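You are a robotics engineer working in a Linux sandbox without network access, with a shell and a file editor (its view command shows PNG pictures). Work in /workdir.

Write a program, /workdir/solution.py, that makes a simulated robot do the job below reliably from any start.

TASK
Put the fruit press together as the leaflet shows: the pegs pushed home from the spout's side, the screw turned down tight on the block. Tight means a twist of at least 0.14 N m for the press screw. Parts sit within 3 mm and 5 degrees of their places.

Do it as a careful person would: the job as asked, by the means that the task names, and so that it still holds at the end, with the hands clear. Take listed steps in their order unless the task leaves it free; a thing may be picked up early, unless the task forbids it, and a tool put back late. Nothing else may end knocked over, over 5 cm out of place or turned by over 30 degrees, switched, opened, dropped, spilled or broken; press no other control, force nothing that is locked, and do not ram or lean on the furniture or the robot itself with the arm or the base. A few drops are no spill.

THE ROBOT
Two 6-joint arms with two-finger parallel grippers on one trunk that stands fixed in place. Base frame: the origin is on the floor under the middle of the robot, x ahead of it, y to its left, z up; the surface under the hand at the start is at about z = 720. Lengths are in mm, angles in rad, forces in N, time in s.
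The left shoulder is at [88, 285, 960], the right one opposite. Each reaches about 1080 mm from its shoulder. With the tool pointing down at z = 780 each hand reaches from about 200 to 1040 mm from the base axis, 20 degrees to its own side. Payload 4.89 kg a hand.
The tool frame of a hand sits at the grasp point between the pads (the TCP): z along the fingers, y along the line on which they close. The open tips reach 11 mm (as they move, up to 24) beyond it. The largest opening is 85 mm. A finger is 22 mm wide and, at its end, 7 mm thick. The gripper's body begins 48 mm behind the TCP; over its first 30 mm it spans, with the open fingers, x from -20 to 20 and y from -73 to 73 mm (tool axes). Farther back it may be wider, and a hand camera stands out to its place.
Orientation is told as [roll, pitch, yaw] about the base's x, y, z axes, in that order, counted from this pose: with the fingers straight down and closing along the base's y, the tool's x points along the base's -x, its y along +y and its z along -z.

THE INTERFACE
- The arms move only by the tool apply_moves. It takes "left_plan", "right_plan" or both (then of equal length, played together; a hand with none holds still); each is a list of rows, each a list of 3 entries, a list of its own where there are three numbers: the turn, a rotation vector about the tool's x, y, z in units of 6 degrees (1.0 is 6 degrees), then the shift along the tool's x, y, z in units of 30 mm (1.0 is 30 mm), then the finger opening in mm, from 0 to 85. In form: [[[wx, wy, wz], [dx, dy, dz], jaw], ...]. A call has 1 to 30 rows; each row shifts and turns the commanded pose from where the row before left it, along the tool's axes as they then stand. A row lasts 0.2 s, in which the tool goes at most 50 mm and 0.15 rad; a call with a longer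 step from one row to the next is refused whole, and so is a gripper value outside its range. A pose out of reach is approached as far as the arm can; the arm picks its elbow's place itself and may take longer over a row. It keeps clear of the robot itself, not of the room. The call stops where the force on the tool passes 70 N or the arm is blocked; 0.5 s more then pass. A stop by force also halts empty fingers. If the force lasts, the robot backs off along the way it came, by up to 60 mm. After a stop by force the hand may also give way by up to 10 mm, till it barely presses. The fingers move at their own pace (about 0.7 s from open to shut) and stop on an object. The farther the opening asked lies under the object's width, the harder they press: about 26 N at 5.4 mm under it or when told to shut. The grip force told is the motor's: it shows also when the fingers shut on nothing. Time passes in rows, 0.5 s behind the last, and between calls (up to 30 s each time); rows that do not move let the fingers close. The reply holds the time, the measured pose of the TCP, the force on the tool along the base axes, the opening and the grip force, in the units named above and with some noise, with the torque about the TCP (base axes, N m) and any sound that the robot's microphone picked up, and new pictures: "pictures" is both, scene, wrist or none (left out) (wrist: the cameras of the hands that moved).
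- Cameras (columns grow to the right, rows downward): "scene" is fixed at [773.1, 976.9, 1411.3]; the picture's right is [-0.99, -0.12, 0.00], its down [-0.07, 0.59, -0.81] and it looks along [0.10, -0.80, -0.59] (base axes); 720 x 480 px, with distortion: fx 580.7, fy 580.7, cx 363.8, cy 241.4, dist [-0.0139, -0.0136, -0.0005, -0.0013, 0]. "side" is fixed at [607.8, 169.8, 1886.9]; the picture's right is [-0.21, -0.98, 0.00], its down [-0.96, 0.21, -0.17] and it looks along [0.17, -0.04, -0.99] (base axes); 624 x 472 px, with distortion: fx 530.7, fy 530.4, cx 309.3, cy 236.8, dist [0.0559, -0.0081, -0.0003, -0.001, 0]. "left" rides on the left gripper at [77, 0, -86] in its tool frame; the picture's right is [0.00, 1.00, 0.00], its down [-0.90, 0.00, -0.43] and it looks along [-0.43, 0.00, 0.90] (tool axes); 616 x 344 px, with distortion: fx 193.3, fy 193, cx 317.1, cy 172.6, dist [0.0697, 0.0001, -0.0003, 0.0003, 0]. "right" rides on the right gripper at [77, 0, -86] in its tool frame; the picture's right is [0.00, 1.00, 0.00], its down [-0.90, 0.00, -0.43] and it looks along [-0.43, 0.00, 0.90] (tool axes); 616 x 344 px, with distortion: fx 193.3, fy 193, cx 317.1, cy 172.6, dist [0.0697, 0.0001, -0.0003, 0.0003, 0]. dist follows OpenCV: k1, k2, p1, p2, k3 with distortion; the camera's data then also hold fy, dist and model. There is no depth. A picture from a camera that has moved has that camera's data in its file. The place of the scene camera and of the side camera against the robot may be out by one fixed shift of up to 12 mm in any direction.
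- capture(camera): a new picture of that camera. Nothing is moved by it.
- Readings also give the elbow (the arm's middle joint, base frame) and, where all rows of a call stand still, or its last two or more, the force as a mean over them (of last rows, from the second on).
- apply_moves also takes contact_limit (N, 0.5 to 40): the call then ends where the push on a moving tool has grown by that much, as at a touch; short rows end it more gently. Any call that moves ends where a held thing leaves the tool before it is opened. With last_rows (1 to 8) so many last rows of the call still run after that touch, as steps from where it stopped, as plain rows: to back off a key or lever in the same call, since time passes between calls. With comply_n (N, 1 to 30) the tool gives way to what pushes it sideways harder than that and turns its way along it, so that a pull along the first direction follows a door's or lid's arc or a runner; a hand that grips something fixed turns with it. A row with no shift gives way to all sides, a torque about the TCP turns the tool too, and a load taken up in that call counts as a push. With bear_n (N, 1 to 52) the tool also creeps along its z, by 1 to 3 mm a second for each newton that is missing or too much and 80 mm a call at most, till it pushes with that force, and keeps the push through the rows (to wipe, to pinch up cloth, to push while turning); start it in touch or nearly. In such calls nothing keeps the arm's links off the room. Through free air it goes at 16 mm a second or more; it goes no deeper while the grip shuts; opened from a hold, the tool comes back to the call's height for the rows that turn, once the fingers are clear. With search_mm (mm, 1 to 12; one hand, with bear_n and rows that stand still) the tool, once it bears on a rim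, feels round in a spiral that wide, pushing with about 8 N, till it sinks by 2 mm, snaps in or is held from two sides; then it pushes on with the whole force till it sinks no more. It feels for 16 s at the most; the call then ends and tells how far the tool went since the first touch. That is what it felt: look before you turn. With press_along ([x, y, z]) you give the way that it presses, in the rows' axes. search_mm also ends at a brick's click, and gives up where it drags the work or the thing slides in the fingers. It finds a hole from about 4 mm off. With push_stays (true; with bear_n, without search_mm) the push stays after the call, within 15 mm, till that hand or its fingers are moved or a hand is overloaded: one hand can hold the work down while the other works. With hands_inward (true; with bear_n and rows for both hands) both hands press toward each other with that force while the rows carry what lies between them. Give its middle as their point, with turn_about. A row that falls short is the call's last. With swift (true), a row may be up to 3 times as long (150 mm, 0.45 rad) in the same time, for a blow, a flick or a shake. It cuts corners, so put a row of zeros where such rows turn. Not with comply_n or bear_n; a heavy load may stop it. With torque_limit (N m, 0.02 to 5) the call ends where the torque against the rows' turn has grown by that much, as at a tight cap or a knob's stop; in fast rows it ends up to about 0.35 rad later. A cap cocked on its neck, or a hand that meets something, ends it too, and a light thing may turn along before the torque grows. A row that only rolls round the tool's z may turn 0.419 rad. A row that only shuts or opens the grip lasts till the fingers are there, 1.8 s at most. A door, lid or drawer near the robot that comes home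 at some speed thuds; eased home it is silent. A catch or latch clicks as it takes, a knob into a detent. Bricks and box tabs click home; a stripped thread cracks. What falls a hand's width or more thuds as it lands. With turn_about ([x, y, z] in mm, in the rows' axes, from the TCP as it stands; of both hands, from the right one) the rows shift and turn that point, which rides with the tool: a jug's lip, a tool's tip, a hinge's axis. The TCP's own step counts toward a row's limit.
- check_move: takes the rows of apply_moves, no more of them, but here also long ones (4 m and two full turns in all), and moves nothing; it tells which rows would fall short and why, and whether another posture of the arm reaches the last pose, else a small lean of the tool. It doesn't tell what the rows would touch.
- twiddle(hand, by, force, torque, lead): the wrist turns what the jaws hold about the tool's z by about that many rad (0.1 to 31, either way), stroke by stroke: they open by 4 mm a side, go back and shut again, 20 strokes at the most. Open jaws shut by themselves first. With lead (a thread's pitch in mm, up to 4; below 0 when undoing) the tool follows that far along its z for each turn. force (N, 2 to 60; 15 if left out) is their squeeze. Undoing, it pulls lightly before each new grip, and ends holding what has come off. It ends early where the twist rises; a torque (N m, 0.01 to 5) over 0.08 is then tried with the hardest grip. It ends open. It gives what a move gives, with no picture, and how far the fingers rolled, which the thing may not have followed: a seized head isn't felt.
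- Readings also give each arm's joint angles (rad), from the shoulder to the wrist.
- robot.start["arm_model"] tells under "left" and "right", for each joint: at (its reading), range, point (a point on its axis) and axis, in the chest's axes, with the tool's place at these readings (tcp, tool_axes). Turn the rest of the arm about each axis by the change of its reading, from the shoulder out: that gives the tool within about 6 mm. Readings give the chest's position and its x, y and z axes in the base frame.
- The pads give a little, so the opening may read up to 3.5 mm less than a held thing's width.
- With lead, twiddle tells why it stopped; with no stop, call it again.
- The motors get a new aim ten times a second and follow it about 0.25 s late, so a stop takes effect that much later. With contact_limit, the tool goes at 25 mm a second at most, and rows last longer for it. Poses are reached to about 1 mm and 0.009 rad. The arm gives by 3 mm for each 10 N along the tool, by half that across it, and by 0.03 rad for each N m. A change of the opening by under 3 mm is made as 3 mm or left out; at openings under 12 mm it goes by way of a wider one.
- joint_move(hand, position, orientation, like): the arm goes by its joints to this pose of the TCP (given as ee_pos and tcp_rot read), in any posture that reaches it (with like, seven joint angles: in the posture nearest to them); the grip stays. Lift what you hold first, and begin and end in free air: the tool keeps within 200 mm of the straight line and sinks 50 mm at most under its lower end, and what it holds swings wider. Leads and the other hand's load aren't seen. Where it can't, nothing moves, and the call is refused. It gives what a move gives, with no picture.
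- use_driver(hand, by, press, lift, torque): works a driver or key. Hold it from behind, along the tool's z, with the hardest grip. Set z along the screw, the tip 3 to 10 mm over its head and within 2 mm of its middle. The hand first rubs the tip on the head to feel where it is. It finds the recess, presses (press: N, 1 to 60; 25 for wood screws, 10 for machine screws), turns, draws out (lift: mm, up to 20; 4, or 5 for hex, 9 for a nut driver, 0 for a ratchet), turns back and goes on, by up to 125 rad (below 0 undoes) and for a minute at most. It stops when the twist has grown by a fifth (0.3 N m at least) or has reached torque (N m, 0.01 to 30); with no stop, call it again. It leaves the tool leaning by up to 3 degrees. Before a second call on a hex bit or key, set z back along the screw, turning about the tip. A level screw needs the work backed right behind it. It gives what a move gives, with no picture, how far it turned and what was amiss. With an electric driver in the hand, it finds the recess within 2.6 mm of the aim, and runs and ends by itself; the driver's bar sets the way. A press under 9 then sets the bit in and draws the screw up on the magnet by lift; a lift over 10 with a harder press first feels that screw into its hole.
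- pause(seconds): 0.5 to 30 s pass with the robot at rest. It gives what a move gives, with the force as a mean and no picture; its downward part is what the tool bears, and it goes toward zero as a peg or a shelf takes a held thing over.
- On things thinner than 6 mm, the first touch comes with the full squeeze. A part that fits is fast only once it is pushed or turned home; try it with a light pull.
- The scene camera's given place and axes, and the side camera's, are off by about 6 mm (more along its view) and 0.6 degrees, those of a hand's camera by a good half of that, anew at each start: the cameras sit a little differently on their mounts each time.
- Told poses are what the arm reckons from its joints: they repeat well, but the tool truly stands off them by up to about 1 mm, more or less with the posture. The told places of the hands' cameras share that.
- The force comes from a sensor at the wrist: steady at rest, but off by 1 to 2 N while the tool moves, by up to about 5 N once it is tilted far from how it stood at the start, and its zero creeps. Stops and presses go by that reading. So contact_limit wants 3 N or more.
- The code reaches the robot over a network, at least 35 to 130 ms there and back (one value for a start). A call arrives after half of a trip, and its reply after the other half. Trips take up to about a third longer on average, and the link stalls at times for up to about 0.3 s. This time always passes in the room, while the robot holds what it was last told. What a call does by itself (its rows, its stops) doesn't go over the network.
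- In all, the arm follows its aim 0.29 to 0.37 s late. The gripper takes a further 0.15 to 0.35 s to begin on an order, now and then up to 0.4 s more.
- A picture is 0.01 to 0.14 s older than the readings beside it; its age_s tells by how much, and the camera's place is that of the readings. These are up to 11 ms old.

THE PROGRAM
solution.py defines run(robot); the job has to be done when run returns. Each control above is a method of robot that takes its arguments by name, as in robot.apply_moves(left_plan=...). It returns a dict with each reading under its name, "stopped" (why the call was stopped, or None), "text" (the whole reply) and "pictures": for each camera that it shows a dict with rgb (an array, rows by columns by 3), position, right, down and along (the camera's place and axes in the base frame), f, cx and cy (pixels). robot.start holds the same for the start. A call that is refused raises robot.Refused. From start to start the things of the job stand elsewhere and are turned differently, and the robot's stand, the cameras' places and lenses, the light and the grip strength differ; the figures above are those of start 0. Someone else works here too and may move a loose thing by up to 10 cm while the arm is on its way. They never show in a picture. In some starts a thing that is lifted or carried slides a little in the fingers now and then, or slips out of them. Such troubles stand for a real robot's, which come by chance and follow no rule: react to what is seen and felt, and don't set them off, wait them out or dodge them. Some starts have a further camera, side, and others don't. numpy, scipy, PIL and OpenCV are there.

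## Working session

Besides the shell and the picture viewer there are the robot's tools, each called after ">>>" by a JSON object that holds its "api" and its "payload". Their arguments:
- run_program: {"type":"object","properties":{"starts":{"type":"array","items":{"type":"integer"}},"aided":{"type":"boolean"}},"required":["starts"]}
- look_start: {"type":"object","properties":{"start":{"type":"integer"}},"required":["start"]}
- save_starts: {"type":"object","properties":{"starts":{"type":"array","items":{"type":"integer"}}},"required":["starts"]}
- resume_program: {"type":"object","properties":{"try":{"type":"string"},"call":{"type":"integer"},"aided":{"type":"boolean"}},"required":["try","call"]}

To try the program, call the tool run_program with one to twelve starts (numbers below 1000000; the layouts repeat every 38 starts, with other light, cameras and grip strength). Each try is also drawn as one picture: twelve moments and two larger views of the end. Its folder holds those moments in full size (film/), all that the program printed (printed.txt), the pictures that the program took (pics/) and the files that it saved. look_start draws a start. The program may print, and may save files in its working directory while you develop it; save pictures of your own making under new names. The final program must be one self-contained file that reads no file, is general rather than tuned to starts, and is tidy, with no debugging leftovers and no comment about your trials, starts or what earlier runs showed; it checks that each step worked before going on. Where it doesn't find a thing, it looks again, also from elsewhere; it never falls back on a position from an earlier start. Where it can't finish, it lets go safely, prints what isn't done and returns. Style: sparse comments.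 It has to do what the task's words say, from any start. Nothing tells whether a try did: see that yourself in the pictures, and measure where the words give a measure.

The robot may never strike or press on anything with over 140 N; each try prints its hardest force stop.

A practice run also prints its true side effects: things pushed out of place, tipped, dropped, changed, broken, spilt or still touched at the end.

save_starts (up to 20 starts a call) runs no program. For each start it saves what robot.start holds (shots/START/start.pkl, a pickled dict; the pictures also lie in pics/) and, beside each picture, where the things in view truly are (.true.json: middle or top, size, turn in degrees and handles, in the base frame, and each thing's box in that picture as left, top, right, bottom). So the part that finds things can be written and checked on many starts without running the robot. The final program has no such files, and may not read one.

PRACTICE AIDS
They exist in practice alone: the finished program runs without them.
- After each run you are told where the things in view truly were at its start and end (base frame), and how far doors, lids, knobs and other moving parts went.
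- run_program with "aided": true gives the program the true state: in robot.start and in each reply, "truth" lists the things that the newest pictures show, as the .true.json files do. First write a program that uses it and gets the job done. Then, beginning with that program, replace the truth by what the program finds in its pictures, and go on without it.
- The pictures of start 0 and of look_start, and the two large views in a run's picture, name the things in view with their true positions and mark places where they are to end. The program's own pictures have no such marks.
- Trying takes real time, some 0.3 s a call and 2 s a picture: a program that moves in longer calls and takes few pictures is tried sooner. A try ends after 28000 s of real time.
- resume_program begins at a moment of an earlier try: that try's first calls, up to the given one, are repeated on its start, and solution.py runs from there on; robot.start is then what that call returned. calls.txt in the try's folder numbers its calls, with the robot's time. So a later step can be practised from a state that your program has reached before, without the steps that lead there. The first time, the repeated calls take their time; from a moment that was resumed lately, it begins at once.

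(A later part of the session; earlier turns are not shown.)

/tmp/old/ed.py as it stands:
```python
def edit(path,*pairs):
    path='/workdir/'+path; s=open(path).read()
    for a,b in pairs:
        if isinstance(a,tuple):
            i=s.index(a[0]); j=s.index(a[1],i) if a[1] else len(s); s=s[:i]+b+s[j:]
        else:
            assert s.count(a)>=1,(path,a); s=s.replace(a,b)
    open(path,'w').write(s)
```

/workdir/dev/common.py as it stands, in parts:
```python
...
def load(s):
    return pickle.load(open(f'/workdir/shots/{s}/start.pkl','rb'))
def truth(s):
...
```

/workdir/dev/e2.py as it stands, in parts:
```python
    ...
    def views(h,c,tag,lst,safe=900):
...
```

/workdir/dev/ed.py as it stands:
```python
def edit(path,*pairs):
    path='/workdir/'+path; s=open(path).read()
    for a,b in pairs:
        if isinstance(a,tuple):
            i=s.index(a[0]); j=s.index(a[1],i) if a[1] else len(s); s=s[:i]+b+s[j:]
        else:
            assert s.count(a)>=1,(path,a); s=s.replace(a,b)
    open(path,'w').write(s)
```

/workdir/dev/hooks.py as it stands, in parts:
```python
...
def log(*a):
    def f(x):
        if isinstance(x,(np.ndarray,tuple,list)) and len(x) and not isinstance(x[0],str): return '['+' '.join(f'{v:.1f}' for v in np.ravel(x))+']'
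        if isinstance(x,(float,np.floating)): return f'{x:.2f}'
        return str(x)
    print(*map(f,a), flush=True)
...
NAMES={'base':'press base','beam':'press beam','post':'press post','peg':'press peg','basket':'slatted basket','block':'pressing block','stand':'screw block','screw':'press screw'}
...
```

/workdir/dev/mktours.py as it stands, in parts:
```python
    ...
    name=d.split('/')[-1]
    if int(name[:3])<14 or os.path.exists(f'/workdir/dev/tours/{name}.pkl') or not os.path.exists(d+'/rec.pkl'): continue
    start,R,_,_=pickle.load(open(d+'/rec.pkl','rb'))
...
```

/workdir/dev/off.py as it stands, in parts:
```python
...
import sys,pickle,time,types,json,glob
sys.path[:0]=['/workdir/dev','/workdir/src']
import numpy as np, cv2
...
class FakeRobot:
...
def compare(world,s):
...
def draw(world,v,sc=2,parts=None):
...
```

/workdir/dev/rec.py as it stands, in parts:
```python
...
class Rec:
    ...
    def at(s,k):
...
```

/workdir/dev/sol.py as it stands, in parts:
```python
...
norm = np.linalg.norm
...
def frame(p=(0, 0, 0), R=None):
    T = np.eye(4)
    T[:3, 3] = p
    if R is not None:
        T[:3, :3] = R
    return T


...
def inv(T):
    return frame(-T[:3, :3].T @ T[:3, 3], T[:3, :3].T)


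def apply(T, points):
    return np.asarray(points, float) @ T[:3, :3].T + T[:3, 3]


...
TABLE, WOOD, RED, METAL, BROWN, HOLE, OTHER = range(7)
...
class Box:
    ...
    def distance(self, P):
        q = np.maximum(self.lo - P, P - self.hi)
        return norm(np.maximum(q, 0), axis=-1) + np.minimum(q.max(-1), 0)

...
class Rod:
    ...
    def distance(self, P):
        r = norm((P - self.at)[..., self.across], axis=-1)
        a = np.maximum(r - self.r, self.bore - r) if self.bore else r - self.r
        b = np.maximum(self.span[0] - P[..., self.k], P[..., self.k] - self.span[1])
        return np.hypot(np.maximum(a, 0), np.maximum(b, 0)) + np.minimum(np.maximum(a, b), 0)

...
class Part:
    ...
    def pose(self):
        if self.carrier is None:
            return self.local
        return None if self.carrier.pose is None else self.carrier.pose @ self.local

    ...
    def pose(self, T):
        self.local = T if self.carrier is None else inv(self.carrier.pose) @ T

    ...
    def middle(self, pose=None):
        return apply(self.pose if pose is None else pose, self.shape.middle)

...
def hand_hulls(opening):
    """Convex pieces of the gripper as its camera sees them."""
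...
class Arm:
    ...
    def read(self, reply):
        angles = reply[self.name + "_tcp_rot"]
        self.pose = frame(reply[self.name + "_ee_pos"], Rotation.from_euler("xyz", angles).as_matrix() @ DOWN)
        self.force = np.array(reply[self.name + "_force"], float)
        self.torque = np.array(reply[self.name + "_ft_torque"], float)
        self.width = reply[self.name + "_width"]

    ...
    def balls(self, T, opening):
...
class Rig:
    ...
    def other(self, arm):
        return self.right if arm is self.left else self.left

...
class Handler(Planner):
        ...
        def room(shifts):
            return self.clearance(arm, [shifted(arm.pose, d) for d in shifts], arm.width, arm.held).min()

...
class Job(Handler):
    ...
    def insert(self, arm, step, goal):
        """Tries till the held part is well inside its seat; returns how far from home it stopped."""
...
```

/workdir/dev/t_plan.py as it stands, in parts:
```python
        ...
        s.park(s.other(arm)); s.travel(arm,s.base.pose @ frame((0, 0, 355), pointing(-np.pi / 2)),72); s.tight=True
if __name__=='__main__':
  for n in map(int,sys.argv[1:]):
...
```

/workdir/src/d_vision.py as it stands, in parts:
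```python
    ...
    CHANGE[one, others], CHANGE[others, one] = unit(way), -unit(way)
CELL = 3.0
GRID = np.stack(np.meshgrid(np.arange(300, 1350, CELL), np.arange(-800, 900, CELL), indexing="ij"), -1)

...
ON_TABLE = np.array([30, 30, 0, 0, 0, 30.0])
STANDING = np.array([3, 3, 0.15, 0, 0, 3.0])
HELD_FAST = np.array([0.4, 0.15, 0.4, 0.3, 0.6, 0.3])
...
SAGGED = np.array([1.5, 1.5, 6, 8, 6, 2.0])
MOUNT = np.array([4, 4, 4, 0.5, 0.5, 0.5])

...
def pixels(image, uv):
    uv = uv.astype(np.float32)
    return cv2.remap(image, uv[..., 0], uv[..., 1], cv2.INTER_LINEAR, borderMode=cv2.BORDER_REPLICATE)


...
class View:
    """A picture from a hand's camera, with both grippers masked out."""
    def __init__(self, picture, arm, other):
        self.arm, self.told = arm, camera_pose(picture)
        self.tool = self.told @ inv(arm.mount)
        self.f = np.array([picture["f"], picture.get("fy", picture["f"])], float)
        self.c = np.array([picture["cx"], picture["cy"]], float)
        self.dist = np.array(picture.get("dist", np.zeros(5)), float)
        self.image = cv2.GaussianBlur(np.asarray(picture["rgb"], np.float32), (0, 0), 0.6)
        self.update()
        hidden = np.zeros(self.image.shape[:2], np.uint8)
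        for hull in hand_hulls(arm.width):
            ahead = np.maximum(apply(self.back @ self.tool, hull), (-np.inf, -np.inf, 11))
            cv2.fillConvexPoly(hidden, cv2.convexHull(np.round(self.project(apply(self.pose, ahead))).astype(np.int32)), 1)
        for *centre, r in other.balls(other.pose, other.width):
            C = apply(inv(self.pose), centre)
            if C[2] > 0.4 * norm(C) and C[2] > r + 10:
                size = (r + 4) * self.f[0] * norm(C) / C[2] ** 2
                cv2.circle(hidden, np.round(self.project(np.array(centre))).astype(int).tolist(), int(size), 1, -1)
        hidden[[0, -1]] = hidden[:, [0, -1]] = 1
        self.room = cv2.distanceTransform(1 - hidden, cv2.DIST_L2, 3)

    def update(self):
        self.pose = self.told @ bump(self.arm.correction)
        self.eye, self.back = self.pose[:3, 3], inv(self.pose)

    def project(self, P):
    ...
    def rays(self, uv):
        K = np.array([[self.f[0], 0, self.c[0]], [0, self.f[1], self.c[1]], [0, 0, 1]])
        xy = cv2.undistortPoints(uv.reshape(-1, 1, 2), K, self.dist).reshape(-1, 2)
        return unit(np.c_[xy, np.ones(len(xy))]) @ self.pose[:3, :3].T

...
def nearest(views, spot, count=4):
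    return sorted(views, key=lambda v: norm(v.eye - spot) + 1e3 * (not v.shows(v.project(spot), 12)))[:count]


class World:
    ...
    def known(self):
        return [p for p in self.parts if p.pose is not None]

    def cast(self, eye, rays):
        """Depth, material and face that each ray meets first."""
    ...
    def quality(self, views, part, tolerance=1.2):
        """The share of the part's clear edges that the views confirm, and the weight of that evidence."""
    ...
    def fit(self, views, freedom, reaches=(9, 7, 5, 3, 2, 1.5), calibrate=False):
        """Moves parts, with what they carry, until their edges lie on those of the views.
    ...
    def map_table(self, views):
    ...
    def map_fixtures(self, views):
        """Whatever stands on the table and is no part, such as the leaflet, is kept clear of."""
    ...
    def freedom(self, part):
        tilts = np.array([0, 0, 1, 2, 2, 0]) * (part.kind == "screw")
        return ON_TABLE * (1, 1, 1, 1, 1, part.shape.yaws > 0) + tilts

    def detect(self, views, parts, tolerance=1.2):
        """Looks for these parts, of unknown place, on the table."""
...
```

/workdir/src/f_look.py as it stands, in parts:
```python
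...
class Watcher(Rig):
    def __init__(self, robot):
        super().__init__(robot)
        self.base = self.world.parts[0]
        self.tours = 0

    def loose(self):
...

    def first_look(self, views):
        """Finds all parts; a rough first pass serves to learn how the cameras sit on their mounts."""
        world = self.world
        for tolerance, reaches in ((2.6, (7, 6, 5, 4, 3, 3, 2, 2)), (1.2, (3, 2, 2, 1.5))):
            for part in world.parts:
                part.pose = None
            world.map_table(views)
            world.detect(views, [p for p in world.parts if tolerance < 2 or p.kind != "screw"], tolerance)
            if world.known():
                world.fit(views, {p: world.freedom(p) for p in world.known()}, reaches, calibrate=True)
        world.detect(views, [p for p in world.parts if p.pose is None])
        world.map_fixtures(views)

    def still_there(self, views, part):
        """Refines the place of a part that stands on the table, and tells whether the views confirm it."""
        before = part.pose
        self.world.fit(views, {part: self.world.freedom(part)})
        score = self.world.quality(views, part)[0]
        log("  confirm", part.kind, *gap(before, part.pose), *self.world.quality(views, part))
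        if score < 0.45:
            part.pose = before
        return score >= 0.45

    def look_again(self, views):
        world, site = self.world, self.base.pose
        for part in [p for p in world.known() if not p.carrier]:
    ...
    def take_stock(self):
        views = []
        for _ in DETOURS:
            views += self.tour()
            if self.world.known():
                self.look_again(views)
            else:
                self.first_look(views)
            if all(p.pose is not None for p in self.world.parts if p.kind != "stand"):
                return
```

```bash
cd /workdir && python3 - <<'EOF'
import sys; sys.path.insert(0,'/workdir/dev')
from ed import edit
edit('src/d_vision.py',
(("        self.update()\n        hidden = np.zeros","    def update(self):"),
'''        self.hulls, self.balls = hand_hulls(arm.width), other.balls(other.pose, other.width)
        self.update()
        self.mask()

    def mask(self):
        hidden = np.zeros(self.image.shape[:2], np.uint8)
        for hull in self.hulls:
            ahead = np.maximum(apply(self.back @ self.tool, hull), (-np.inf, -np.inf, 11))
            cv2.fillConvexPoly(hidden, cv2.convexHull(np.round(self.project(apply(self.pose, ahead))).astype(np.int32)), 1)
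        for *centre, r in self.balls:
            C = apply(self.back, centre)
            if C[2] > 0.4 * norm(C) and C[2] > r + 10:
                size = (r + 4) * self.f[0] * norm(C) / C[2] ** 2
                cv2.circle(hidden, np.round(self.project(np.array(centre))).astype(int).tolist(), int(size), 1, -1)
        hidden[[0, -1]] = hidden[:, [0, -1]] = 1
        self.room = cv2.distanceTransform(1 - hidden, cv2.DIST_L2, 3)

'''),
("MOUNT = np.array([4, 4, 4, 0.5, 0.5, 0.5])","MOUNT = np.array([4, 4, 6, 0.5, 0.5, 0.5])"),
)
edit('src/f_look.py',
(("    def first_look(self, views):","    def still_there"),
'''    def first_look(self, views):
        """Finds all parts; rough first passes serve to learn how the cameras sit on their mounts."""
        world = self.world

        def survey(parts, tolerance, reaches):
            for part in world.parts:
                part.pose = None
            before = np.array([arm.correction for arm in self.arms])
            world.map_table(views)
            world.detect(views, parts, tolerance)
            for _ in range(2 if world.known() else 0):
                world.fit(views, {p: world.freedom(p) for p in world.known()}, reaches, calibrate=True)
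            for view in views:
                view.mask()
            log("  survey", *[arm.correction for arm in self.arms], world.z, len(world.known()))
            return np.abs([arm.correction for arm in self.arms] - before).max()

        survey([p for p in world.parts if p.kind != "screw"], 4.0, (12, 10, 8, 7, 6, 5, 4, 3))
        for _ in range(4):
            if survey(world.parts, 1.2, (6, 4, 3, 2, 2, 1.5)) < 1:
                break
        world.detect(views, [p for p in world.parts if p.pose is None])
        world.map_fixtures(views)

'''))
EOF
cat > dev/t_cal.py <<'EOF'
from off import *
import os
def go(name,delta=None,verbose=False):
    start,pics=pickle.load(open(f'/workdir/dev/tours/{name}.pkl','rb'))
    rig=Watcher(FakeRobot(start)); views=[]
    if delta is not None:
        for a,d in zip(rig.arms,delta): a.correction=np.array(d,float)
    for cam,pic,st in pics:
        for a in rig.arms: a.pose,a.width=st[a.name]
        arm=rig.left if cam=='left' else rig.right
        views.append(View(pic,arm,rig.other(arm)))
    lines=[]
    sol.log=(lambda *a: sol_log(*a)) if verbose else (lambda *a: lines.append(a))
    t=time.process_time(); rig.first_look(views); t=time.process_time()-t
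    c=compare(rig.world,int(name.split('start')[1]))
    bad=[w for w in c.split() if '!!!' in w or 'MISS' in w]
    q=[rig.world.quality(nearest(views,p.middle()),p)[0] for p in rig.world.known()]
    return rig,views,f'{t:.0f}s passes {sum(l[0]=="  survey" for l in lines)} minq {min(q or [0]):.2f} meanq {np.mean(q or [0]):.2f} {bad}'
from off import _log as sol_log
if __name__=='__main__':
    rng=np.random.default_rng(int(sys.argv[1]))
    for name in sys.argv[3:]:
        name=name.split('/')[-1].replace('.pkl','')
        rig,_,s=go(name,verbose=len(sys.argv)==4); ref=[a.correction for a in rig.arms]
        print(name,np.round(ref[0],1),np.round(ref[1],1),s,flush=True)
        for k in range(int(sys.argv[2])):
            d=[r+rng.normal(size=6)*np.array([2.3,2.3,4.7,.4,.4,.4])*2.2 for r in ref]
            rig,_,s=go(name,d); print('    ',np.round(np.ravel([(x-r)[:3] for x,r in zip(d,ref)])),'err',np.abs(np.array([a.correction for a in rig.arms])-ref).max().round(2),s,flush=True)
EOF
dev/build.sh dev/hooks.py dev/run1.py; cd dev; OMP_NUM_THREADS=1 python3 t_cal.py 0 2 017_start104
```

```text
detect base 0.57
detect beam 0.62
detect post 0.72
detect post 0.73
detect basket 0.57
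detect stand 0.83
detect block 0.57
detect peg 0.75
detect peg 0.72
detect peg 0.66
detect peg 0.66
  survey [ 3.8   3.81 -4.85 -0.57  0.59 -0.89] [ 4.6   2.7  -3.94 -0.16  0.65 -0.35] 721.22 9
detect base 0.84
detect beam 0.92
detect post 0.95
detect post 0.97
detect basket 0.89
detect stand 1.0
detect block 0.87
detect screw 0.76
detect peg 0.95
detect peg 0.99
detect peg 0.97
detect peg 0.98
  survey [ 3.6   3.01 -4.39 -0.84  0.63 -0.83] [ 4.47  2.4  -3.68 -0.15  0.66 -0.29] 720.87 12
017_start104 [ 3.6  3.  -4.4 -0.8  0.6 -0.8] [ 4.5  2.4 -3.7 -0.2  0.7 -0.3] 24s passes 0 minq 0.74 meanq 0.92 []
     [ 1. -1.  7.  7.  5. -7.] err 0.01 23s passes 2 minq 0.74 meanq 0.92 []
     [-12.  -1. -13.   2.   5.  -1.] err 0.03 23s passes 2 minq 0.74 meanq 0.92 []
```

```bash
cd /workdir/dev && cp sol.py /tmp/sol_cal.py && T=(tours/*.pkl); export OMP_NUM_THREADS=1; (python3 t_cal.py 1 1 ${T[@]:0:10} > /tmp/cal1.txt 2>&1 &  python3 t_cal.py 2 1 ${T[@]:20:10} > /tmp/cal2.txt 2>&1; wait); cat /tmp/cal1.txt /tmp/cal2.txt | cut -c1-190
```

```text
014_start39 [ 0.3 -2.3 -4.6 -0.6 -0.4 -0.7] [ 0.5  2.  -0.4  0.1  0.2  0.2] 21s passes 2 minq 0.89 meanq 0.95 []
     [ 2.  4.  3. -3.  3.  4.] err 0.03 21s passes 2 minq 0.89 meanq 0.95 []
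014_start41 [-1.4  0.4 12.3 -0.  -0.   0.1] [-1.1  2.4 -2.1 -0.4  0.1 -0.5] 21s passes 2 minq 0.77 meanq 0.91 []
     [-4. -1. -5. -4. -1.  0.] err 0.01 19s passes 2 minq 0.76 meanq 0.91 []
014_start43 [ 1.1 -1.2  4.6  0.2 -0.2 -0. ] [-0.8  1.4  5.3  0.4  0.1 -0.1] 20s passes 2 minq 0.81 meanq 0.93 []
     [-14. -10.  -2.  11.  -6.  -4.] err 0.0 35s passes 3 minq 0.83 meanq 0.93 []
014_start44 [-1.1 -1.2  5.3 -0.2 -0.1  0.1] [-2.3  1.9  0.4  0.2  0.3  0. ] 20s passes 2 minq 0.71 meanq 0.94 []
     [-3. -8.  2. -0. -5. -1.] err 0.01 21s passes 2 minq 0.69 meanq 0.94 []
014_start46 [ 1.  -1.   1.   0.2 -0.4  0.3] [ 5.8 -2.4 -0.   0.1  0.3 -0.1] 21s passes 2 minq 0.70 meanq 0.94 []
     [ 3.  5.  3.  4. -5.  9.] err 0.01 33s passes 3 minq 0.69 meanq 0.93 []
014_start48 [ 0.1 -1.5  3.9  0.  -0.1  0.3] [-1.5  0.5 -4.2 -0.5  0.3  0.3] 19s passes 2 minq 0.85 meanq 0.95 []
     [  0.   1. -10.   1.   4. -17.] err 0.01 20s passes 2 minq 0.84 meanq 0.95 []
014_start49 [ 1.4 -0.  -1.4 -0.  -0.6 -0.2] [ 0.1  1.8  1.3 -0.3  0.3 -0. ] 19s passes 2 minq 0.81 meanq 0.94 []
     [-4.  4.  3. -1. -2.  8.] err 0.02 23s passes 2 minq 0.81 meanq 0.94 []
014_start50 [ 2.   0.6 -3.2 -0.1  0.8 -0.4] [ 2.  -0.2  2.6  0.5 -0.4 -0.3] 20s passes 2 minq 0.80 meanq 0.94 []
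     [ 4.  3. -7.  4.  1. -1.] err 0.01 21s passes 2 minq 0.79 meanq 0.94 []
015_start40 [-0.6  2.3 -2.   0.5  0.3 -0.1] [ 0.8 -3.   5.4  0.2 -0.2  0.2] 19s passes 2 minq 0.87 meanq 0.95 []
     [ -1.   0. -15.  -1.   3.  13.] err 0.01 20s passes 2 minq 0.87 meanq 0.95 []
015_start52 [-0.9 -1.9 -7.5  0.1 -0.3 -0.5] [-1.8  0.4  2.  -0.3  0.2  0.1] 20s passes 2 minq 0.71 meanq 0.93 []
     [ 9. -1. -7.  0.  0. -7.] err 0.01 22s passes 2 minq 0.71 meanq 0.93 []
016_start63 [-1.7  2.8 -1.7 -0.  -0.4  0.2] [-0.1 -1.  10.  -0.8  0.2 -0.3] 21s passes 2 minq 0.75 meanq 0.93 []
     [ 1. -3. -4. -2.  4.  3.] err 0.02 22s passes 2 minq 0.75 meanq 0.93 []
016_start64 [ 3.  -0.9  3.3  0.  -0.3  0.2] [ 2.3  0.7  6.3  0.   0.3 -0.1] 20s passes 2 minq 0.79 meanq 0.93 []
     [-2. -4.  5.  1. -5.  9.] err 0.0 21s passes 2 minq 0.79 meanq 0.93 []
016_start65 [ 0.8 -0.5  4.5  0.   0.5  0.1] [ 2.8 -3.7  1.3 -0.2  0.1 -0.2] 20s passes 2 minq 0.73 meanq 0.92 []
     [-5.  4. 21.  4.  1. 11.] err 0.01 31s passes 3 minq 0.73 meanq 0.92 []
016_start66 [ 2.6  1.9 -5.7 -0.   0.1 -0.4] [ 5.1 -1.2  9.2 -0.2 -0.2 -0.1] 20s passes 2 minq 0.71 meanq 0.93 []
     [ -1.   4. -12.  -4.  -5.  -6.] err 0.01 22s passes 2 minq 0.70 meanq 0.93 []
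016_start67 [-0.1  1.4 -0.9 -0.2  0.6  0. ] [-3.6  1.6 -1.8 -0.1  0.1  0.2] 19s passes 2 minq 0.77 meanq 0.91 []
     [-9.  6. 11.  0.  5. 25.] err 24.56 31s passes 2 minq 0.00 meanq 0.00 ['base:MISSING', 'beam:MISSING', 'post:MISSING', 'post:MISSING', 'basket:MISSING', 'stand:MISSING', 'block:MISSING'
016_start68 [-3.1 -0.3 -3.1 -0.2  0.1  0.6] [ 4.1 -1.4  8.5  0.2  0.1 -0.6] 21s passes 2 minq 0.69 meanq 0.93 []
     [  3.  -1.  -2.  -8. -12.  12.] err 0.01 33s passes 3 minq 0.69 meanq 0.93 []
016_start69 [-0.6 -5.8 -3.2  0.4  0.  -0.4] [ 1.1  3.3 -4.4  0.3  0.1  0.1] 21s passes 2 minq 0.69 meanq 0.92 []
     [-4.  2. -1.  2.  2. -3.] err 0.01 21s passes 2 minq 0.69 meanq 0.92 []
016_start70 [-2.2 -0.4  2.2 -0.2  0.1  0.4] [ 1.   0.8  5.7 -0.9 -0.6  0.2] 20s passes 2 minq 0.80 meanq 0.93 []
     [-4. -1. -9.  7. -3.  2.] err 0.0 21s passes 2 minq 0.79 meanq 0.93 []
016_start71 [-2.1  0.2 -1.3  0.2 -0.4  0.1] [-0.6 -0.  -0.9 -0.4 -0.5 -0. ] 20s passes 2 minq 0.64 meanq 0.93 []
     [-2. -4. -7.  2.  5.  7.] err 0.09 22s passes 2 minq 0.55 meanq 0.90 ['beam:4.2/0!!!']
016_start72 [-0.1 -0.6 -8.1  0.1  0.4 -0. ] [-3.3 -0.7  0.9 -0.2  0.  -0. ] 20s passes 2 minq 0.85 meanq 0.95 []
     [  9.  -5.  10.   5.  -1. -10.] err 0.01 23s passes 2 minq 0.84 meanq 0.94 []
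```

```bash
cd /workdir && python3 - <<'EOF'
import sys; sys.path.insert(0,'/workdir/dev')
from ed import edit
edit('src/f_look.py',
(("    def first_look(self, views):","    def still_there"),
'''    def first_look(self, views):
        """Finds all parts and, by them, learns how the cameras sit on their mounts."""
        world = self.world
        for _ in range(5):
            rough = len(world.known()) < 7
            for part in world.parts:
                part.pose = None
            before = np.array([arm.correction for arm in self.arms])
            world.map_table(views)
            world.detect(views, [p for p in world.parts if p.kind != "screw" or not rough], 4.0 if rough else 1.2)
            reaches = (12, 10, 8, 7, 6, 5, 4, 3) if rough else (6, 4, 3, 2, 2, 1.5)
            for _ in range(2):
                world.fit(views, {p: world.freedom(p) for p in world.known()}, reaches, calibrate=True)
            for view in views:
                view.mask()
            log("  survey", *[arm.correction for arm in self.arms], world.z, len(world.known()))
            change = np.abs([arm.correction for arm in self.arms] - before).max()
            self.calibrated = not rough and len(world.known()) > 6 and change < 1
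            if self.calibrated:
                break
        world.detect(views, [p for p in world.parts if p.pose is None])
        world.map_fixtures(views)

'''),
("        self.tours = 0\n","        self.tours, self.calibrated = 0, False\n"),
("""            if self.world.known():
                self.look_again(views)""","""            if self.calibrated or any(p.step for p in self.world.parts):
                self.look_again(views)"""),
)
EOF
grep -h "slip at" runs/01[456]*/printed.txt | sed 's/.*slip at//' | head -50; grep -h -B3 "slip at" runs/01[456]*/printed.txt | grep -E "stop:|take" | cut -c1-150 | head -60
```

```text
 [815.0 360.8 832.7] [758.7 293.3 738.3]
 [847.2 291.8 791.7] [735.8 269.2 733.8]
 [890.1 471.1 792.2] [890.8 471.7 720.8]
 [786.4 229.7 912.9] [669.7 227.4 738.0]
 [689.2 -90.4 1043.3] [698.3 -180.3 727.9]
 [757.1 376.6 795.0] [654.1 321.8 737.3]
 [798.2 -140.4 851.3] [835.4 -152.1 719.8]
 [715.8 202.0 928.2] [654.5 143.3 728.2]
 [732.3 -233.2 848.4] [752.6 -265.4 719.8]
 [782.1 376.8 795.8] [666.1 358.9 738.6]
 [779.8 377.0 796.2] [665.3 354.3 738.6]
 [655.8 442.8 791.0] [655.7 443.0 720.8]
 [810.1 185.0 865.9] [696.1 185.0 739.0]
 [825.6 409.6 792.9] [829.3 408.4 721.5]
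 [850.0 252.3 792.8] [736.6 254.7 738.2]
 [792.5 438.0 978.9] [792.7 437.3 720.7]
 [684.5 -296.1 810.7] [684.7 -295.8 720.7]
 [709.1 -193.9 1056.8] [678.6 -303.8 720.7]
 [838.4 -112.9 810.8] [846.2 -114.7 721.3]
 [760.0 456.0 818.5] [755.6 459.6 721.3]
 [887.8 -384.4 906.9] [965.1 -269.7 720.4]
 [725.9 -188.7 802.9] [836.6 -181.6 726.7]
 [774.6 34.8 878.6] [931.5 -102.2 719.9]
 [651.5 -219.5 810.5] [651.5 -219.3 719.8]
   stop: stopped in row 14 (left hand): the held thing left the tool; the commanded pose is now the measured one
   stop: stopped in row 4 (left hand): the held thing left the tool; the commanded pose is now the measured one
   stop: stopped in row 4 (left hand): the held thing left the tool; the commanded pose is now the measured one
   stop: stopped in row 7 (left hand): the held thing left the tool; the commanded pose is now the measured one
   stop: stopped in row 22 (left hand): the held thing left the tool; the commanded pose is now the measured one
   stop: stopped in row 4 (left hand): the held thing left the tool; the commanded pose is now the measured one
   stop: stopped in row 4 (right hand): the held thing left the tool; the commanded pose is now the measured one
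   stop: stopped in row 11 (left hand): the held thing left the tool; the commanded pose is now the measured one
   stop: stopped in row 4 (right hand): the held thing left the tool; the commanded pose is now the measured one
   stop: stopped in row 4 (left hand): the held thing left the tool; the commanded pose is now the measured one
   stop: stopped in row 4 (left hand): the held thing left the tool; the commanded pose is now the measured one
   stop: stopped in row 4 (left hand): the held thing left the tool; the commanded pose is now the measured one
   stop: stopped in row 5 (left hand): the held thing left the tool; the commanded pose is now the measured one
   stop: stopped in row 4 (left hand): the held thing left the tool; the commanded pose is now the measured one
   stop: stopped in row 4 (left hand): the held thing left the tool; the commanded pose is now the measured one
   stop: stopped in row 12 (left hand): the held thing left the tool; the commanded pose is now the measured one
   stop: stopped in row 4 (right hand): the held thing left the tool; the commanded pose is now the measured one
   stop: stopped in row 22 (right hand): the held thing left the tool; the commanded pose is now the measured one
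   stop: stopped in row 4 (right hand): the held thing left the tool; the commanded pose is now the measured one
   stop: stopped in row 5 (left hand): the held thing left the tool; the commanded pose is now the measured one
   stop: stopped in row 18 (right hand): the held thing left the tool; the commanded pose is now the measured one
   stop: stopped in row 4 (left hand): the held thing left the tool; the commanded pose is now the measured one
   stop: stopped in row 24 (left hand): the held thing left the tool; the commanded pose is now the measured one
   stop: stopped in row 4 (right hand): the held thing left the tool; the commanded pose is now the measured one
```

```bash
cd /workdir && python3 dev/brief.py 017 | cut -c1-700
```

```text
017_start102 site [810.0 80.0 721.3] 75.00 baseL* postL {draw-DROP post [140.0 63.0 160.0]} {slip h179} 
   !!128s #19 the post slipped out of the left hand!! det:post,0.97  postL* postL postR* postR {thud} {draw-DROP post [-62.0 62.0 261.0]} {slip h256} 
   !!339s #48 the post slipped out of the right hand!! conf#62:peg,3.57,q0.31 det:post,0.55 det:peg,0.77 det:post,0.55 det:post,0.55 {Not found 'lost post'} {Not done: post, lower peg, lower peg, basket, block, beam, upper peg, upper peg, screw, tightening}
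017_start104 site [780.0 80.0 720.7] 90.00 baseL*[down 3.83] postL slid#19[-1.2 0.3 11.0;5.3] {thud} {draw-DROP post [-92.0 -0.0 254.0]} 
   !!130s #19 the left arm was stopped on its way!!*[down 0.76] conf#21:post,2.14,q0.13 
   !!167s #21 the post is not where it was!! conf#35:post,0.65,q0.28 conf#35:post,6.63,q0.13 det:post,0.84 det:post,0.95  postL slid#37[-1.0 0.4 10.2;5.0] {thud} {slip h123} 
   !!247s #37 the post slipped out of the left hand!! det:post,0.71  postL conf#52:post,4.63,q0.89 slid#54[-0.9 0.4 11.0;5.5] <36> slid#60[0.5 0.0 0.0;-4.2] <13> postL slid#65[-1.1 0.4 11.8;5.7] {draw-DROP post [229.0 19.0 126.0]} {slip h145} 
   !!397s #65 the post slipped out of the left hand!! det:post,0.63  postL slid#81[-0.9 0.4 10.2;5.4] <35> <35> <37> <35> <36> <20> <37> <20> <36> <36> <36> <36> 
   !!637s #105 the post does not go in!!*[down 1.30]  postL slid#123[-1.9 0.4 13.5;5.1] <21> <23> <36> <20> <35> <36> <36> <20> <36> <32> <19> <36> 
   !!929s #150 the post does not go in!!*  postL {slip h76} 
   !!1026s #167 the post slipped out of the left hand!! det:post,0.58  postL slid#183[-1.1 0.4 10.7;5.2] <36> <36> <36> <21> <36> <36> <36> <22> <36> <20> <32> <36> 
   !!1273s #208 the post does not go in!!*  postL slid#226[-1.1 0.4 11.2;5.8] <21> <36> <36> <24> <36> <21> <36> <34> <36> <33> <32> <36> 
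   !!1553s #253 the post does not go in!!*[down 2.97]  postL slid#271[-1.3 0.3 11.3;6.1] <20> <22> <36> <19> <36> <36> <36> <18> <36> <18> <36> <36> 
   !!1832s #296 the post does not go in!!*  postL slid#314[-1.0 0.4 9.9;5.7] <22> <21> <36> <20> <36> <21> <36> <34> <36> <19> <18> <36> 
   !!2124s #339 the post does not go in!!*[down 1.81]  postL slid#357[-0.8 0.4 10.8;5.7] <23> <23> <36> <20> <36> <33> <36> <34> <36> <19> <32> <36> 
   !!2406s #385 the post does not go in!!*[down 1.64]  postL slid#403[-0.9 0.3 11.8;6.3] <20> <21> <36> <18> <34> <34> <36> <35> <36> <17> <17> <36> 
   !!2694s #429 the post does not go in!!*[down 3.11]  postL <37> <37> <37> <37> <39> <39> <39> <39> <39> slid#469[1.3 0.1 0.4;-8.6] slid#470[2.2 0.1 1.3;-6.2] slid#471[-4.3 0.0 -2.6;-2.3] <42> <42> <42> 
   !!2936s #475 the post does not go in!! slid#476[-13.6 0.2 26.8;7.3]* conf#491:base,0.73,q0.09 det:base,0.60  pegL*[down 2.41] pegL* postL slid#501[-1.4 0.4 10.3;5.5] <21> <23> <23> <21> <34> <34> <37> <19> <36> <19> <20> <34> 
   !!3286s #527 the post does not go in!!*[down 2.51]  postL slid#545[-0.7 0.4 10.0;5.2] slid#547[4.8 0.0 1.8;-0.8] <20> <24> <25> <34> <36> <25> slid#560[-0.2 -0.0 0.4;-3.6] <36> <16> <35> slid#566[4.7 0.1 1.1;-0.1] <20> <21> <25> 
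   !!3587s #572 the post does not go in!!*[down 3.77] conf#574:post,5.11,q0.85 conf#588:base,1.41,q0.54  postL slid#590[-0.7 0.4 11.8;6.0] <21> <21> <36> <21> <36> <32> <36> <19> <36> <36> <33> <36> 
   !!3878s #616 the post does not go in!!*[down 0.85]  postL slid#634[-0.6 0.4 11.0;5.2] slid#635[4.9 0.1 2.5;-1.4] <22> <36> <36> <21> <36> <33> <36> <22> <36> <33> <36> <36> 
   !!4147s #661 the post does not go in!!*[down 1.43]  postL slid#679[-1.4 -0.0 13.6;5.5] <36> <37> <37> <22> <36> <36> <36> <21> <36> <33> <36> <36> 
   !!4411s #703 the post does not go in!!*[down 0.72] conf#719:base,1.23,q0.54  postL slid#721[-1.5 0.1 11.9;4.8] <37> <34> <37> <20> slid#731[1.1 0.0 1.7;3.7] <35> <33> <36> <33> slid#740[-1.0 0.1 -1.6;-4.6] <37> <33> <21> <41> 
   !!4691s #748 the post does not go in!!*[down 1.63]  postL slid#766[-0.6 0.3 12.2;6.2] <33> <36> <37> <20> <36> <21> <36> <34> <36> <21> <36> <36> 
   !!4955s #792 the post does not go in!!*[down 1.78]  postL slid#810[-0.8 0.4 10.8;5.7] <21> <21> <36> <20> <36> <33> <36> <34> <36> <18> <20> <36> 
   !!5244s #836 the post does not go in!!*[down 1.45] {Not done: post, lower peg, lower peg, basket, block, beam, upper peg, upper peg, screw, tightening}
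017_start80 site [795.0 80.0 721.1] 90.00 baseL* postL {thud} {draw-DROP post [0.0 -54.0 254.0]} {slip h258} 
   !!202s #33 the post slipped out of the left hand!! det:post,0.55 det:post,0.55 det:post,0.55 {Not found 'lost post'} {Not done: post, post, lower peg, lower peg, basket, block, beam, upper peg, upper peg, screw, tightening}
017_start81 site [795.0 40.0 719.9] 90.00 baseL* postL {thud} {draw-DROP post [-92.0 17.0 214.0]} {slip h216} 
   !!126s #19 the post slipped out of the left hand!! conf#33:peg,2.11,q0.21 det:post,0.55 det:peg,0.98 det:post,0.55 det:post,0.55 {Not found 'lost post'} {Not done: post, post, lower peg, lower peg, basket, block, beam, upper peg, upper peg, screw, tightening}
017_start85 site [819.5 128.4 720.1] 80.56 postL {draw-DROP post [96.0 102.0 126.0]} {slip h144} 
   !!100s #15 the post slipped out of the left hand!! conf#29:peg,1.53,q0.40 det:post,0.55 det:peg,0.66 det:post,0.55 det:peg,0.66 det:post,0.57 det:peg,0.66 {Not found 'lost peg'} {Not done: post, post, lower peg, lower peg, basket, block, beam, upper peg, upper peg, screw, tightening}
017_start88 site [780.0 60.0 719.9] 90.00 post postL* baseL* postL {draw-DROP post [116.0 -120.0 160.0]} {slip h177} 
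   !!152s #23 the post slipped out of the left hand!! det:post,0.97  postL* postL postL conf#47:post,3.22,q0.03 
   !!317s #47 the post is not where it was!! conf#61:post,0.95,q0.06 det:post,0.99  postL {draw-DROP post [186.0 -104.0 123.0]} {slip h137} 
   !!391s #63 the post slipped out of the left hand!! det:post,0.98  postL* postL pegL {draw-DROP peg [120.0 114.0 42.0]} {slip h57} 
   !!550s #88 the peg slipped out of the left hand!! det:peg,0.95  pegL pegR basketR {thud} {draw-DROP basket [-101.0 -46.0 333.0]} {slip h376} 
   !!736s #114 the basket slipped out of the right hand!! det:basket,0.55 det:basket,0.55 det:basket,0.55 {Not found 'lost basket'} {Not done: basket, block, beam, upper peg, upper peg, screw, tightening}
017_start90 site [825.0 140.0 720.2] 90.00 post postL* baseL conf#18:base,1.06,q0.11 
   !!127s #18 the base is not where it was!! conf#32:base,0.60,q0.12 det:base,0.89  baseL* postL {draw-DROP post [-17.0 97.0 167.0]} {slip h180} 
   !!232s #38 the post slipped out of the left hand!! conf#52:peg,1.88,q0.16 conf#52:peg,2.80,q0.00 det:post,0.55 det:peg,0.77 det:peg,0.98 det:post,0.55 det:post,0.55 {Not found 'lost post'} {Not done: post, post, lower peg, lower peg, basket, block, beam, upper peg, upper peg, screw, tightening}
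017_start94 site [780.0 -40.0 720.0] 90.00 peg pegL* baseL* postL {thud} {draw-DROP post [115.0 -121.0 254.0]} {slip h256} 
   !!152s #23 the post slipped out of the left hand!! det:post,0.55 det:post,0.68  postL postL* postL {draw-DROP post [190.0 -51.0 141.0]} {slip h153} 
   !!387s #64 the post slipped out of the left hand!! det:post,0.94  postL* postL pegL {draw-DROP peg [92.0 79.0 35.0]} {slip h54} 
   !!549s #89 the peg slipped out of the left hand!! det:peg,0.93  pegR* pegR <52> slid#112[1.2 -0.0 2.2;4.3] pegR basketR {thud} {draw-DROP basket [-0.0 -124.0 173.0]} {slip h218} 
   !!762s #121 the basket slipped out of the right hand!! det:basket,0.91  basketL* basketL blockR {thud} {draw-DROP block [-42.0 72.0 214.0]} {slip h235} 
   !!934s #146 the block slipped out of the right hand!! det:block,0.94  blockR beamL 
   !!1065s #167 row 1 steps farther than a row can; nothing moved!! {slip h48} 
   !!1065s #167 the beam slipped out of the left hand!! det:beam,0.91  beamL pegL {thud} {draw-DROP peg [99.0 85.0 210.0]} {slip h244} 
   !!1216s #189 the peg slipped out of the left hand!! det:peg,0.95  pegL pegR* pegR {thud} {draw-DROP peg [-66.0 88.0 199.0]} {slip h231} 
   !!1382s #214 the peg slipped out of the right hand!! det:peg,0.66 det:peg,0.66 det:peg,0.71  
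   !!1584s #256 there is no way to take the peg!! conf#270:peg,6.85,q0.57  
   !!1654s #270 there is no way to take the peg!! conf#284:peg,4.37,q0.58  
   !!1719s #284 there is no way to take the peg!! conf#298:peg,4.38,q0.73  
   !!1780s #298 there is no way to take the peg!!  
   !!1850s #312 there is no way to take the peg!!  
   !!1915s #326 there is no way to take the peg!! conf#340:peg,4.10,q0.72  
   !!1976s #340 there is no way to take the peg!!  
   !!2046s #354 there is no way to take the peg!!  
   !!2111s #368 there is no way to take the peg!!  
   !!2172s #382 there is no way to take the peg!!  
   !!2241s #396 there is no way to take the peg!!  
   !!2306s #410 there is no way to take the peg!! conf#424:peg,4.15,q0.71  
   !!2366s #424 there is no way to take the peg!! {Not done: upper peg, screw, tightening}
```

```bash
cd /workdir && python3 - <<'EOF'
import sys; sys.path.insert(0,'/workdir/dev')
from ed import edit
s=open('/workdir/src/d_vision.py').read()
s+='''
    # ------------------------------------------------------------ parts that have fallen

    def surprise(self, view):
        """Two pictures: where something hides the table that no known part accounts for, and where it is bare."""
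        rows, columns = view.room.shape
        uv = np.stack(np.meshgrid(np.arange(0.0, columns, 2), np.arange(0.0, rows, 2)), -1)
        table = (self.cast(view.eye, view.rays(uv))[1] == TABLE).reshape(uv.shape[:2])
        table = ndimage.binary_erosion(table).repeat(2, 0).repeat(2, 1)[:rows, :columns]
        bare = view.bare()
        return np.dstack([table * (1 - bare), bare]).astype(np.float32) * (view.room > 4)[..., None]

    def evidence(self, views):
        """For each voxel, how much the views speak for or against an unknown thing there."""
        cells = self.inland[::2, ::2] > 0
        heights = self.z + np.arange(-1, 42) * VOXEL
        P = np.dstack([np.repeat(GRID[::2, ::2][cells][:, None], len(heights), 1), np.tile(heights, (cells.sum(), 1))])
        votes = np.zeros((*P.shape[:2], 2))
        for view in views:
            near = norm(P[:, 0, :2] - view.eye[:2], axis=1) < 480
            weight = np.minimum((280 / norm(P[near] - view.eye, axis=2)) ** 2, 1)
            votes[near] += pixels(self.surprise(view), view.project(P[near])) * weight[..., None]
        score = (votes[..., 0] - 3 * votes[..., 1]) / (votes.sum(2) + 2)
        score[:, 0] = -2
        for part in self.known():
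            score[part.distance(P) < -2] = -2
        volume = np.full((*cells.shape, len(heights)), -2, np.float32)
        volume[cells] = score
        return volume, np.append(GRID[0, 0], heights[0])

    def hunches(self, part, volume, corner, count=10):
        """Poses, however tilted, in which the part best fills what the views cannot account for."""
        random, shape = np.random.default_rng(0), part.shape
        spots = corner + VOXEL * np.argwhere(volume > max(0.7 * volume.max(), 0.25))
        if not len(spots):
            return []
        points = shape.points[random.choice(len(shape.points), 60)] - shape.middle

        def rate(R, p):
            index = ((points @ R.transpose(0, 2, 1) + p[:, None] - corner) / VOXEL).reshape(-1, 3)
            return ndimage.map_coordinates(volume, index.T, order=1, cval=-2).reshape(len(p), -1).mean(1)

        R = Rotation.from_quat(random.normal(size=(40000, 4))).as_matrix()
        p = random.choice(spots, len(R)) - (R @ random.choice(points, len(R))[..., None])[..., 0]
        score = rate(R, p)
        for keep, size in itertools.product([600], np.geomspace(16, 1.5, 120)):
            best = np.argsort(-score)[:keep]
            R, p, score = R[best], p[best], score[best]
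            twist = random.normal(size=p.shape) * size / np.maximum(norm(points[:, None] * (1 - np.eye(3)), axis=2).max(0), 20)
            tried = R @ Rotation.from_rotvec(twist).as_matrix(), p + random.normal(size=p.shape) * size / 2
            new = rate(*tried)
            better = new > score
            R[better], p[better], score[better] = tried[0][better], tried[1][better], new[better]
        poses = []
        for k in np.argsort(-score):
            T = frame(p[k] - R[k] @ shape.middle, R[k])
            if score[k] > 0.1 and all(np.abs(shape.distance(apply(inv(U) @ T, shape.points))).mean() > 1.5 for U in poses):
                poses.append(T)
                log("    hunch", part.kind, p[k], score[k])
                if len(poses) == count:
                    break
        return poses

    def trace(self, views, part, poses):
        """Fits the part freely from each of the poses and keeps the best fit, if it is good enough."""
        best = (0.55, None)
        for part.pose in poses:
            near = nearest(views, part.middle(), 6)
            for reaches in ((9, 7, 5, 4), (5, 3, 2, 1.5)):
                self.fit(near, {part: ANYHOW}, reaches)
            score, weight = self.quality(near, part)
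            log("    traced", part.middle(), part.pose[2, :3], score, weight)
            if score > best[0] and weight > 7:
                best = (score, part.pose)
        part.pose = best[1]
        log("trace", part.kind, round(best[0], 2))
'''
s=s.replace("CELL = 3.0\n","CELL, VOXEL = 3.0, 6.0\n").replace("STANDING = np","ANYHOW = np.array([15, 15, 15, 20, 20, 20.0])\nSTANDING = np")
open('/workdir/src/d_vision.py','w').write(s)
EOF
cat > dev/t_fall.py <<'EOF'
from rec import *
from off import _log
# t_fall.py run first last kind
def setup(run,k0,k1):
    r=Rec(run); views=[]; tr={}
    for k in range(k0,k1+1):
        views.append(r.at(k))
        for t in (r.truth['things'] if isinstance(r.truth,dict) else r.truth) or []: tr[t['name'],tuple(np.round(np.array(t['centre'])/3))]=t
    r.at(min(k1+1,len(r.R)-1))
    for v in views: v.update()
    return r,views,list(tr.values())
if __name__=='__main__':
    r,views,tr=setup(sys.argv[1],int(sys.argv[2]),int(sys.argv[3])); w=r.w
    for kind in sys.argv[4:]:
        lost=[p for p in w.parts if p.kind==kind and p.pose is None]
        print([ (t['centre'],t.get('tilt')) for t in tr if t['name']==NAMES[kind]],[p.middle().round() for p in w.known() if p.kind==kind])
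        p=lost[0]; t=time.time(); vol=w.evidence(views); print('evidence',time.time()-t,vol[0].max()); h=w.hunches(p,*vol); print(time.time()-t); w.trace(views,p,h); print(time.time()-t)
        if p.pose is not None:
            print('FOUND',p.middle().round(1),p.pose[2,:3].round(2))
            cv2.imwrite('/workdir/dev/v/a.png',np.vstack([np.hstack([draw(w,v,1.3) for v in nearest(views,p.middle(),4)[i:i+2]]) for i in (0,2)]))
EOF
dev/build.sh dev/hooks.py dev/run1.py; cd dev; export OMP_NUM_THREADS=1; python3 t_fall.py 017_start81 20 33 post
```

```text
[([718.0, -57.0, 773.0], 67), ([713.0, 325.0, 738.0], 90)] [array([713., 326., 737.])]
evidence 1.5006887912750244 0.6906748
    hunch post [717.99 -57.49 770.71] 0.26497653
    hunch post [6.9381e+02 7.1000e-01 8.4139e+02] 0.25152725
    hunch post [720.69 -57.46 770.14] 0.24037613
    hunch post [702.44  -4.47 848.48] 0.23995337
    hunch post [704.13  -8.41 849.3 ] 0.23928502
    hunch post [706.77  -8.31 849.75] 0.23132208
    hunch post [740.21 -27.22 849.23] 0.22738549
    hunch post [744.79 -31.34 845.17] 0.22591472
    hunch post [702.45 -17.99 854.53] 0.22564124
    hunch post [738.55 -12.27 854.05] 0.22452699
1.9099080562591553
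    traced [718.48 -56.53 772.75] [ 0.03  0.92 -0.38] 0.51 48.27
    traced [694.82  -2.28 838.52] [0.49 0.42 0.77] 0.09 24.64
    traced [720.31 -56.62 769.63] [ 0.4   0.83 -0.39] 0.19 50.11
    traced [702.28  -5.4  844.91] [0.49 0.23 0.84] 0.17 28.72
    traced [703.61  -8.01 846.5 ] [0.38 0.35 0.86] 0.11 24.23
    traced [707.05  -8.64 847.82] [0.38 0.37 0.85] 0.12 24.24
    traced [740.47 -27.9  846.57] [-0.38 -0.25  0.89] 0.15 27.62
    traced [744.76 -30.94 842.98] [-0.44 -0.22  0.87] 0.16 30.19
    traced [703.44 -15.67 851.33] [0.19 0.4  0.9 ] 0.08 24.72
    traced [739.19 -13.19 855.36] [0.43 0.1  0.89] 0.14 27.77
trace post 0.55
3.0837485790252686
```

```bash
cd /workdir && sed -i 's/best = (0.55, None)\n        for part.pose in poses/X/' src/d_vision.py && python3 - <<'EOF'
import sys; sys.path.insert(0,'/workdir/dev')
from ed import edit
edit('src/d_vision.py',("        best = (0.55, None)\n        for part.pose in poses","        best = (0.45, None)\n        for part.pose in poses"),
("        return np.dstack([table * (1 - bare), bare])","        return np.dstack([table * (1 - bare), ndimage.minimum_filter(bare, 7)])"))
EOF
dev/build.sh dev/hooks.py dev/run1.py; cd dev; export OMP_NUM_THREADS=1; python3 t_fall.py 017_start81 20 33 post
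```

```text
[([718.0, -57.0, 773.0], 67), ([713.0, 325.0, 738.0], 90)] [array([713., 326., 737.])]
evidence 1.8181111812591553 0.6906748
    hunch post [715.17 -57.94 773.81] 0.37885478
    hunch post [717.52 -58.1  769.89] 0.36600602
    hunch post [718.36 -57.03 771.5 ] 0.3545933
    hunch post [718.42 -55.37 770.94] 0.3508757
    hunch post [718.38 -54.46 773.85] 0.3322466
    hunch post [720.46 -55.24 771.94] 0.3275413
    hunch post [693.87  -3.76 837.83] 0.30898562
    hunch post [694.7   -2.44 837.68] 0.30187237
    hunch post [694.5   -2.39 844.16] 0.29670435
    hunch post [698.36  -3.8  844.54] 0.29391998
2.302630662918091
    traced [718.65 -57.22 772.86] [-0.02 -0.92  0.38] 0.94 48.53
    traced [718.65 -57.22 772.86] [0.02 0.92 0.38] 0.94 48.53
    traced [718.65 -57.22 772.86] [0.02 0.92 0.38] 0.94 48.53
    traced [718.27 -55.89 773.88] [0.45 0.81 0.38] 0.53 48.03
    traced [718.22 -55.99 774.08] [-0.49  0.79 -0.37] 0.47 48.29
    traced [718.13 -55.99 773.74] [-0.46  0.8  -0.38] 0.44 48.62
    traced [692.79  -2.3  837.49] [0.48 0.45 0.75] 0.11 27.02
    traced [693.44  -0.86 837.15] [0.55 0.35 0.76] 0.1 25.36
    traced [694.78  -1.55 843.99] [0.46 0.4  0.79] 0.14 29.88
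    traced [697.45  -2.63 840.77] [0.48 0.36 0.8 ] 0.19 29.44
trace post 0.94
3.817460536956787
FOUND [718.6 -57.2 772.9] [-0.02 -0.92  0.38]
```

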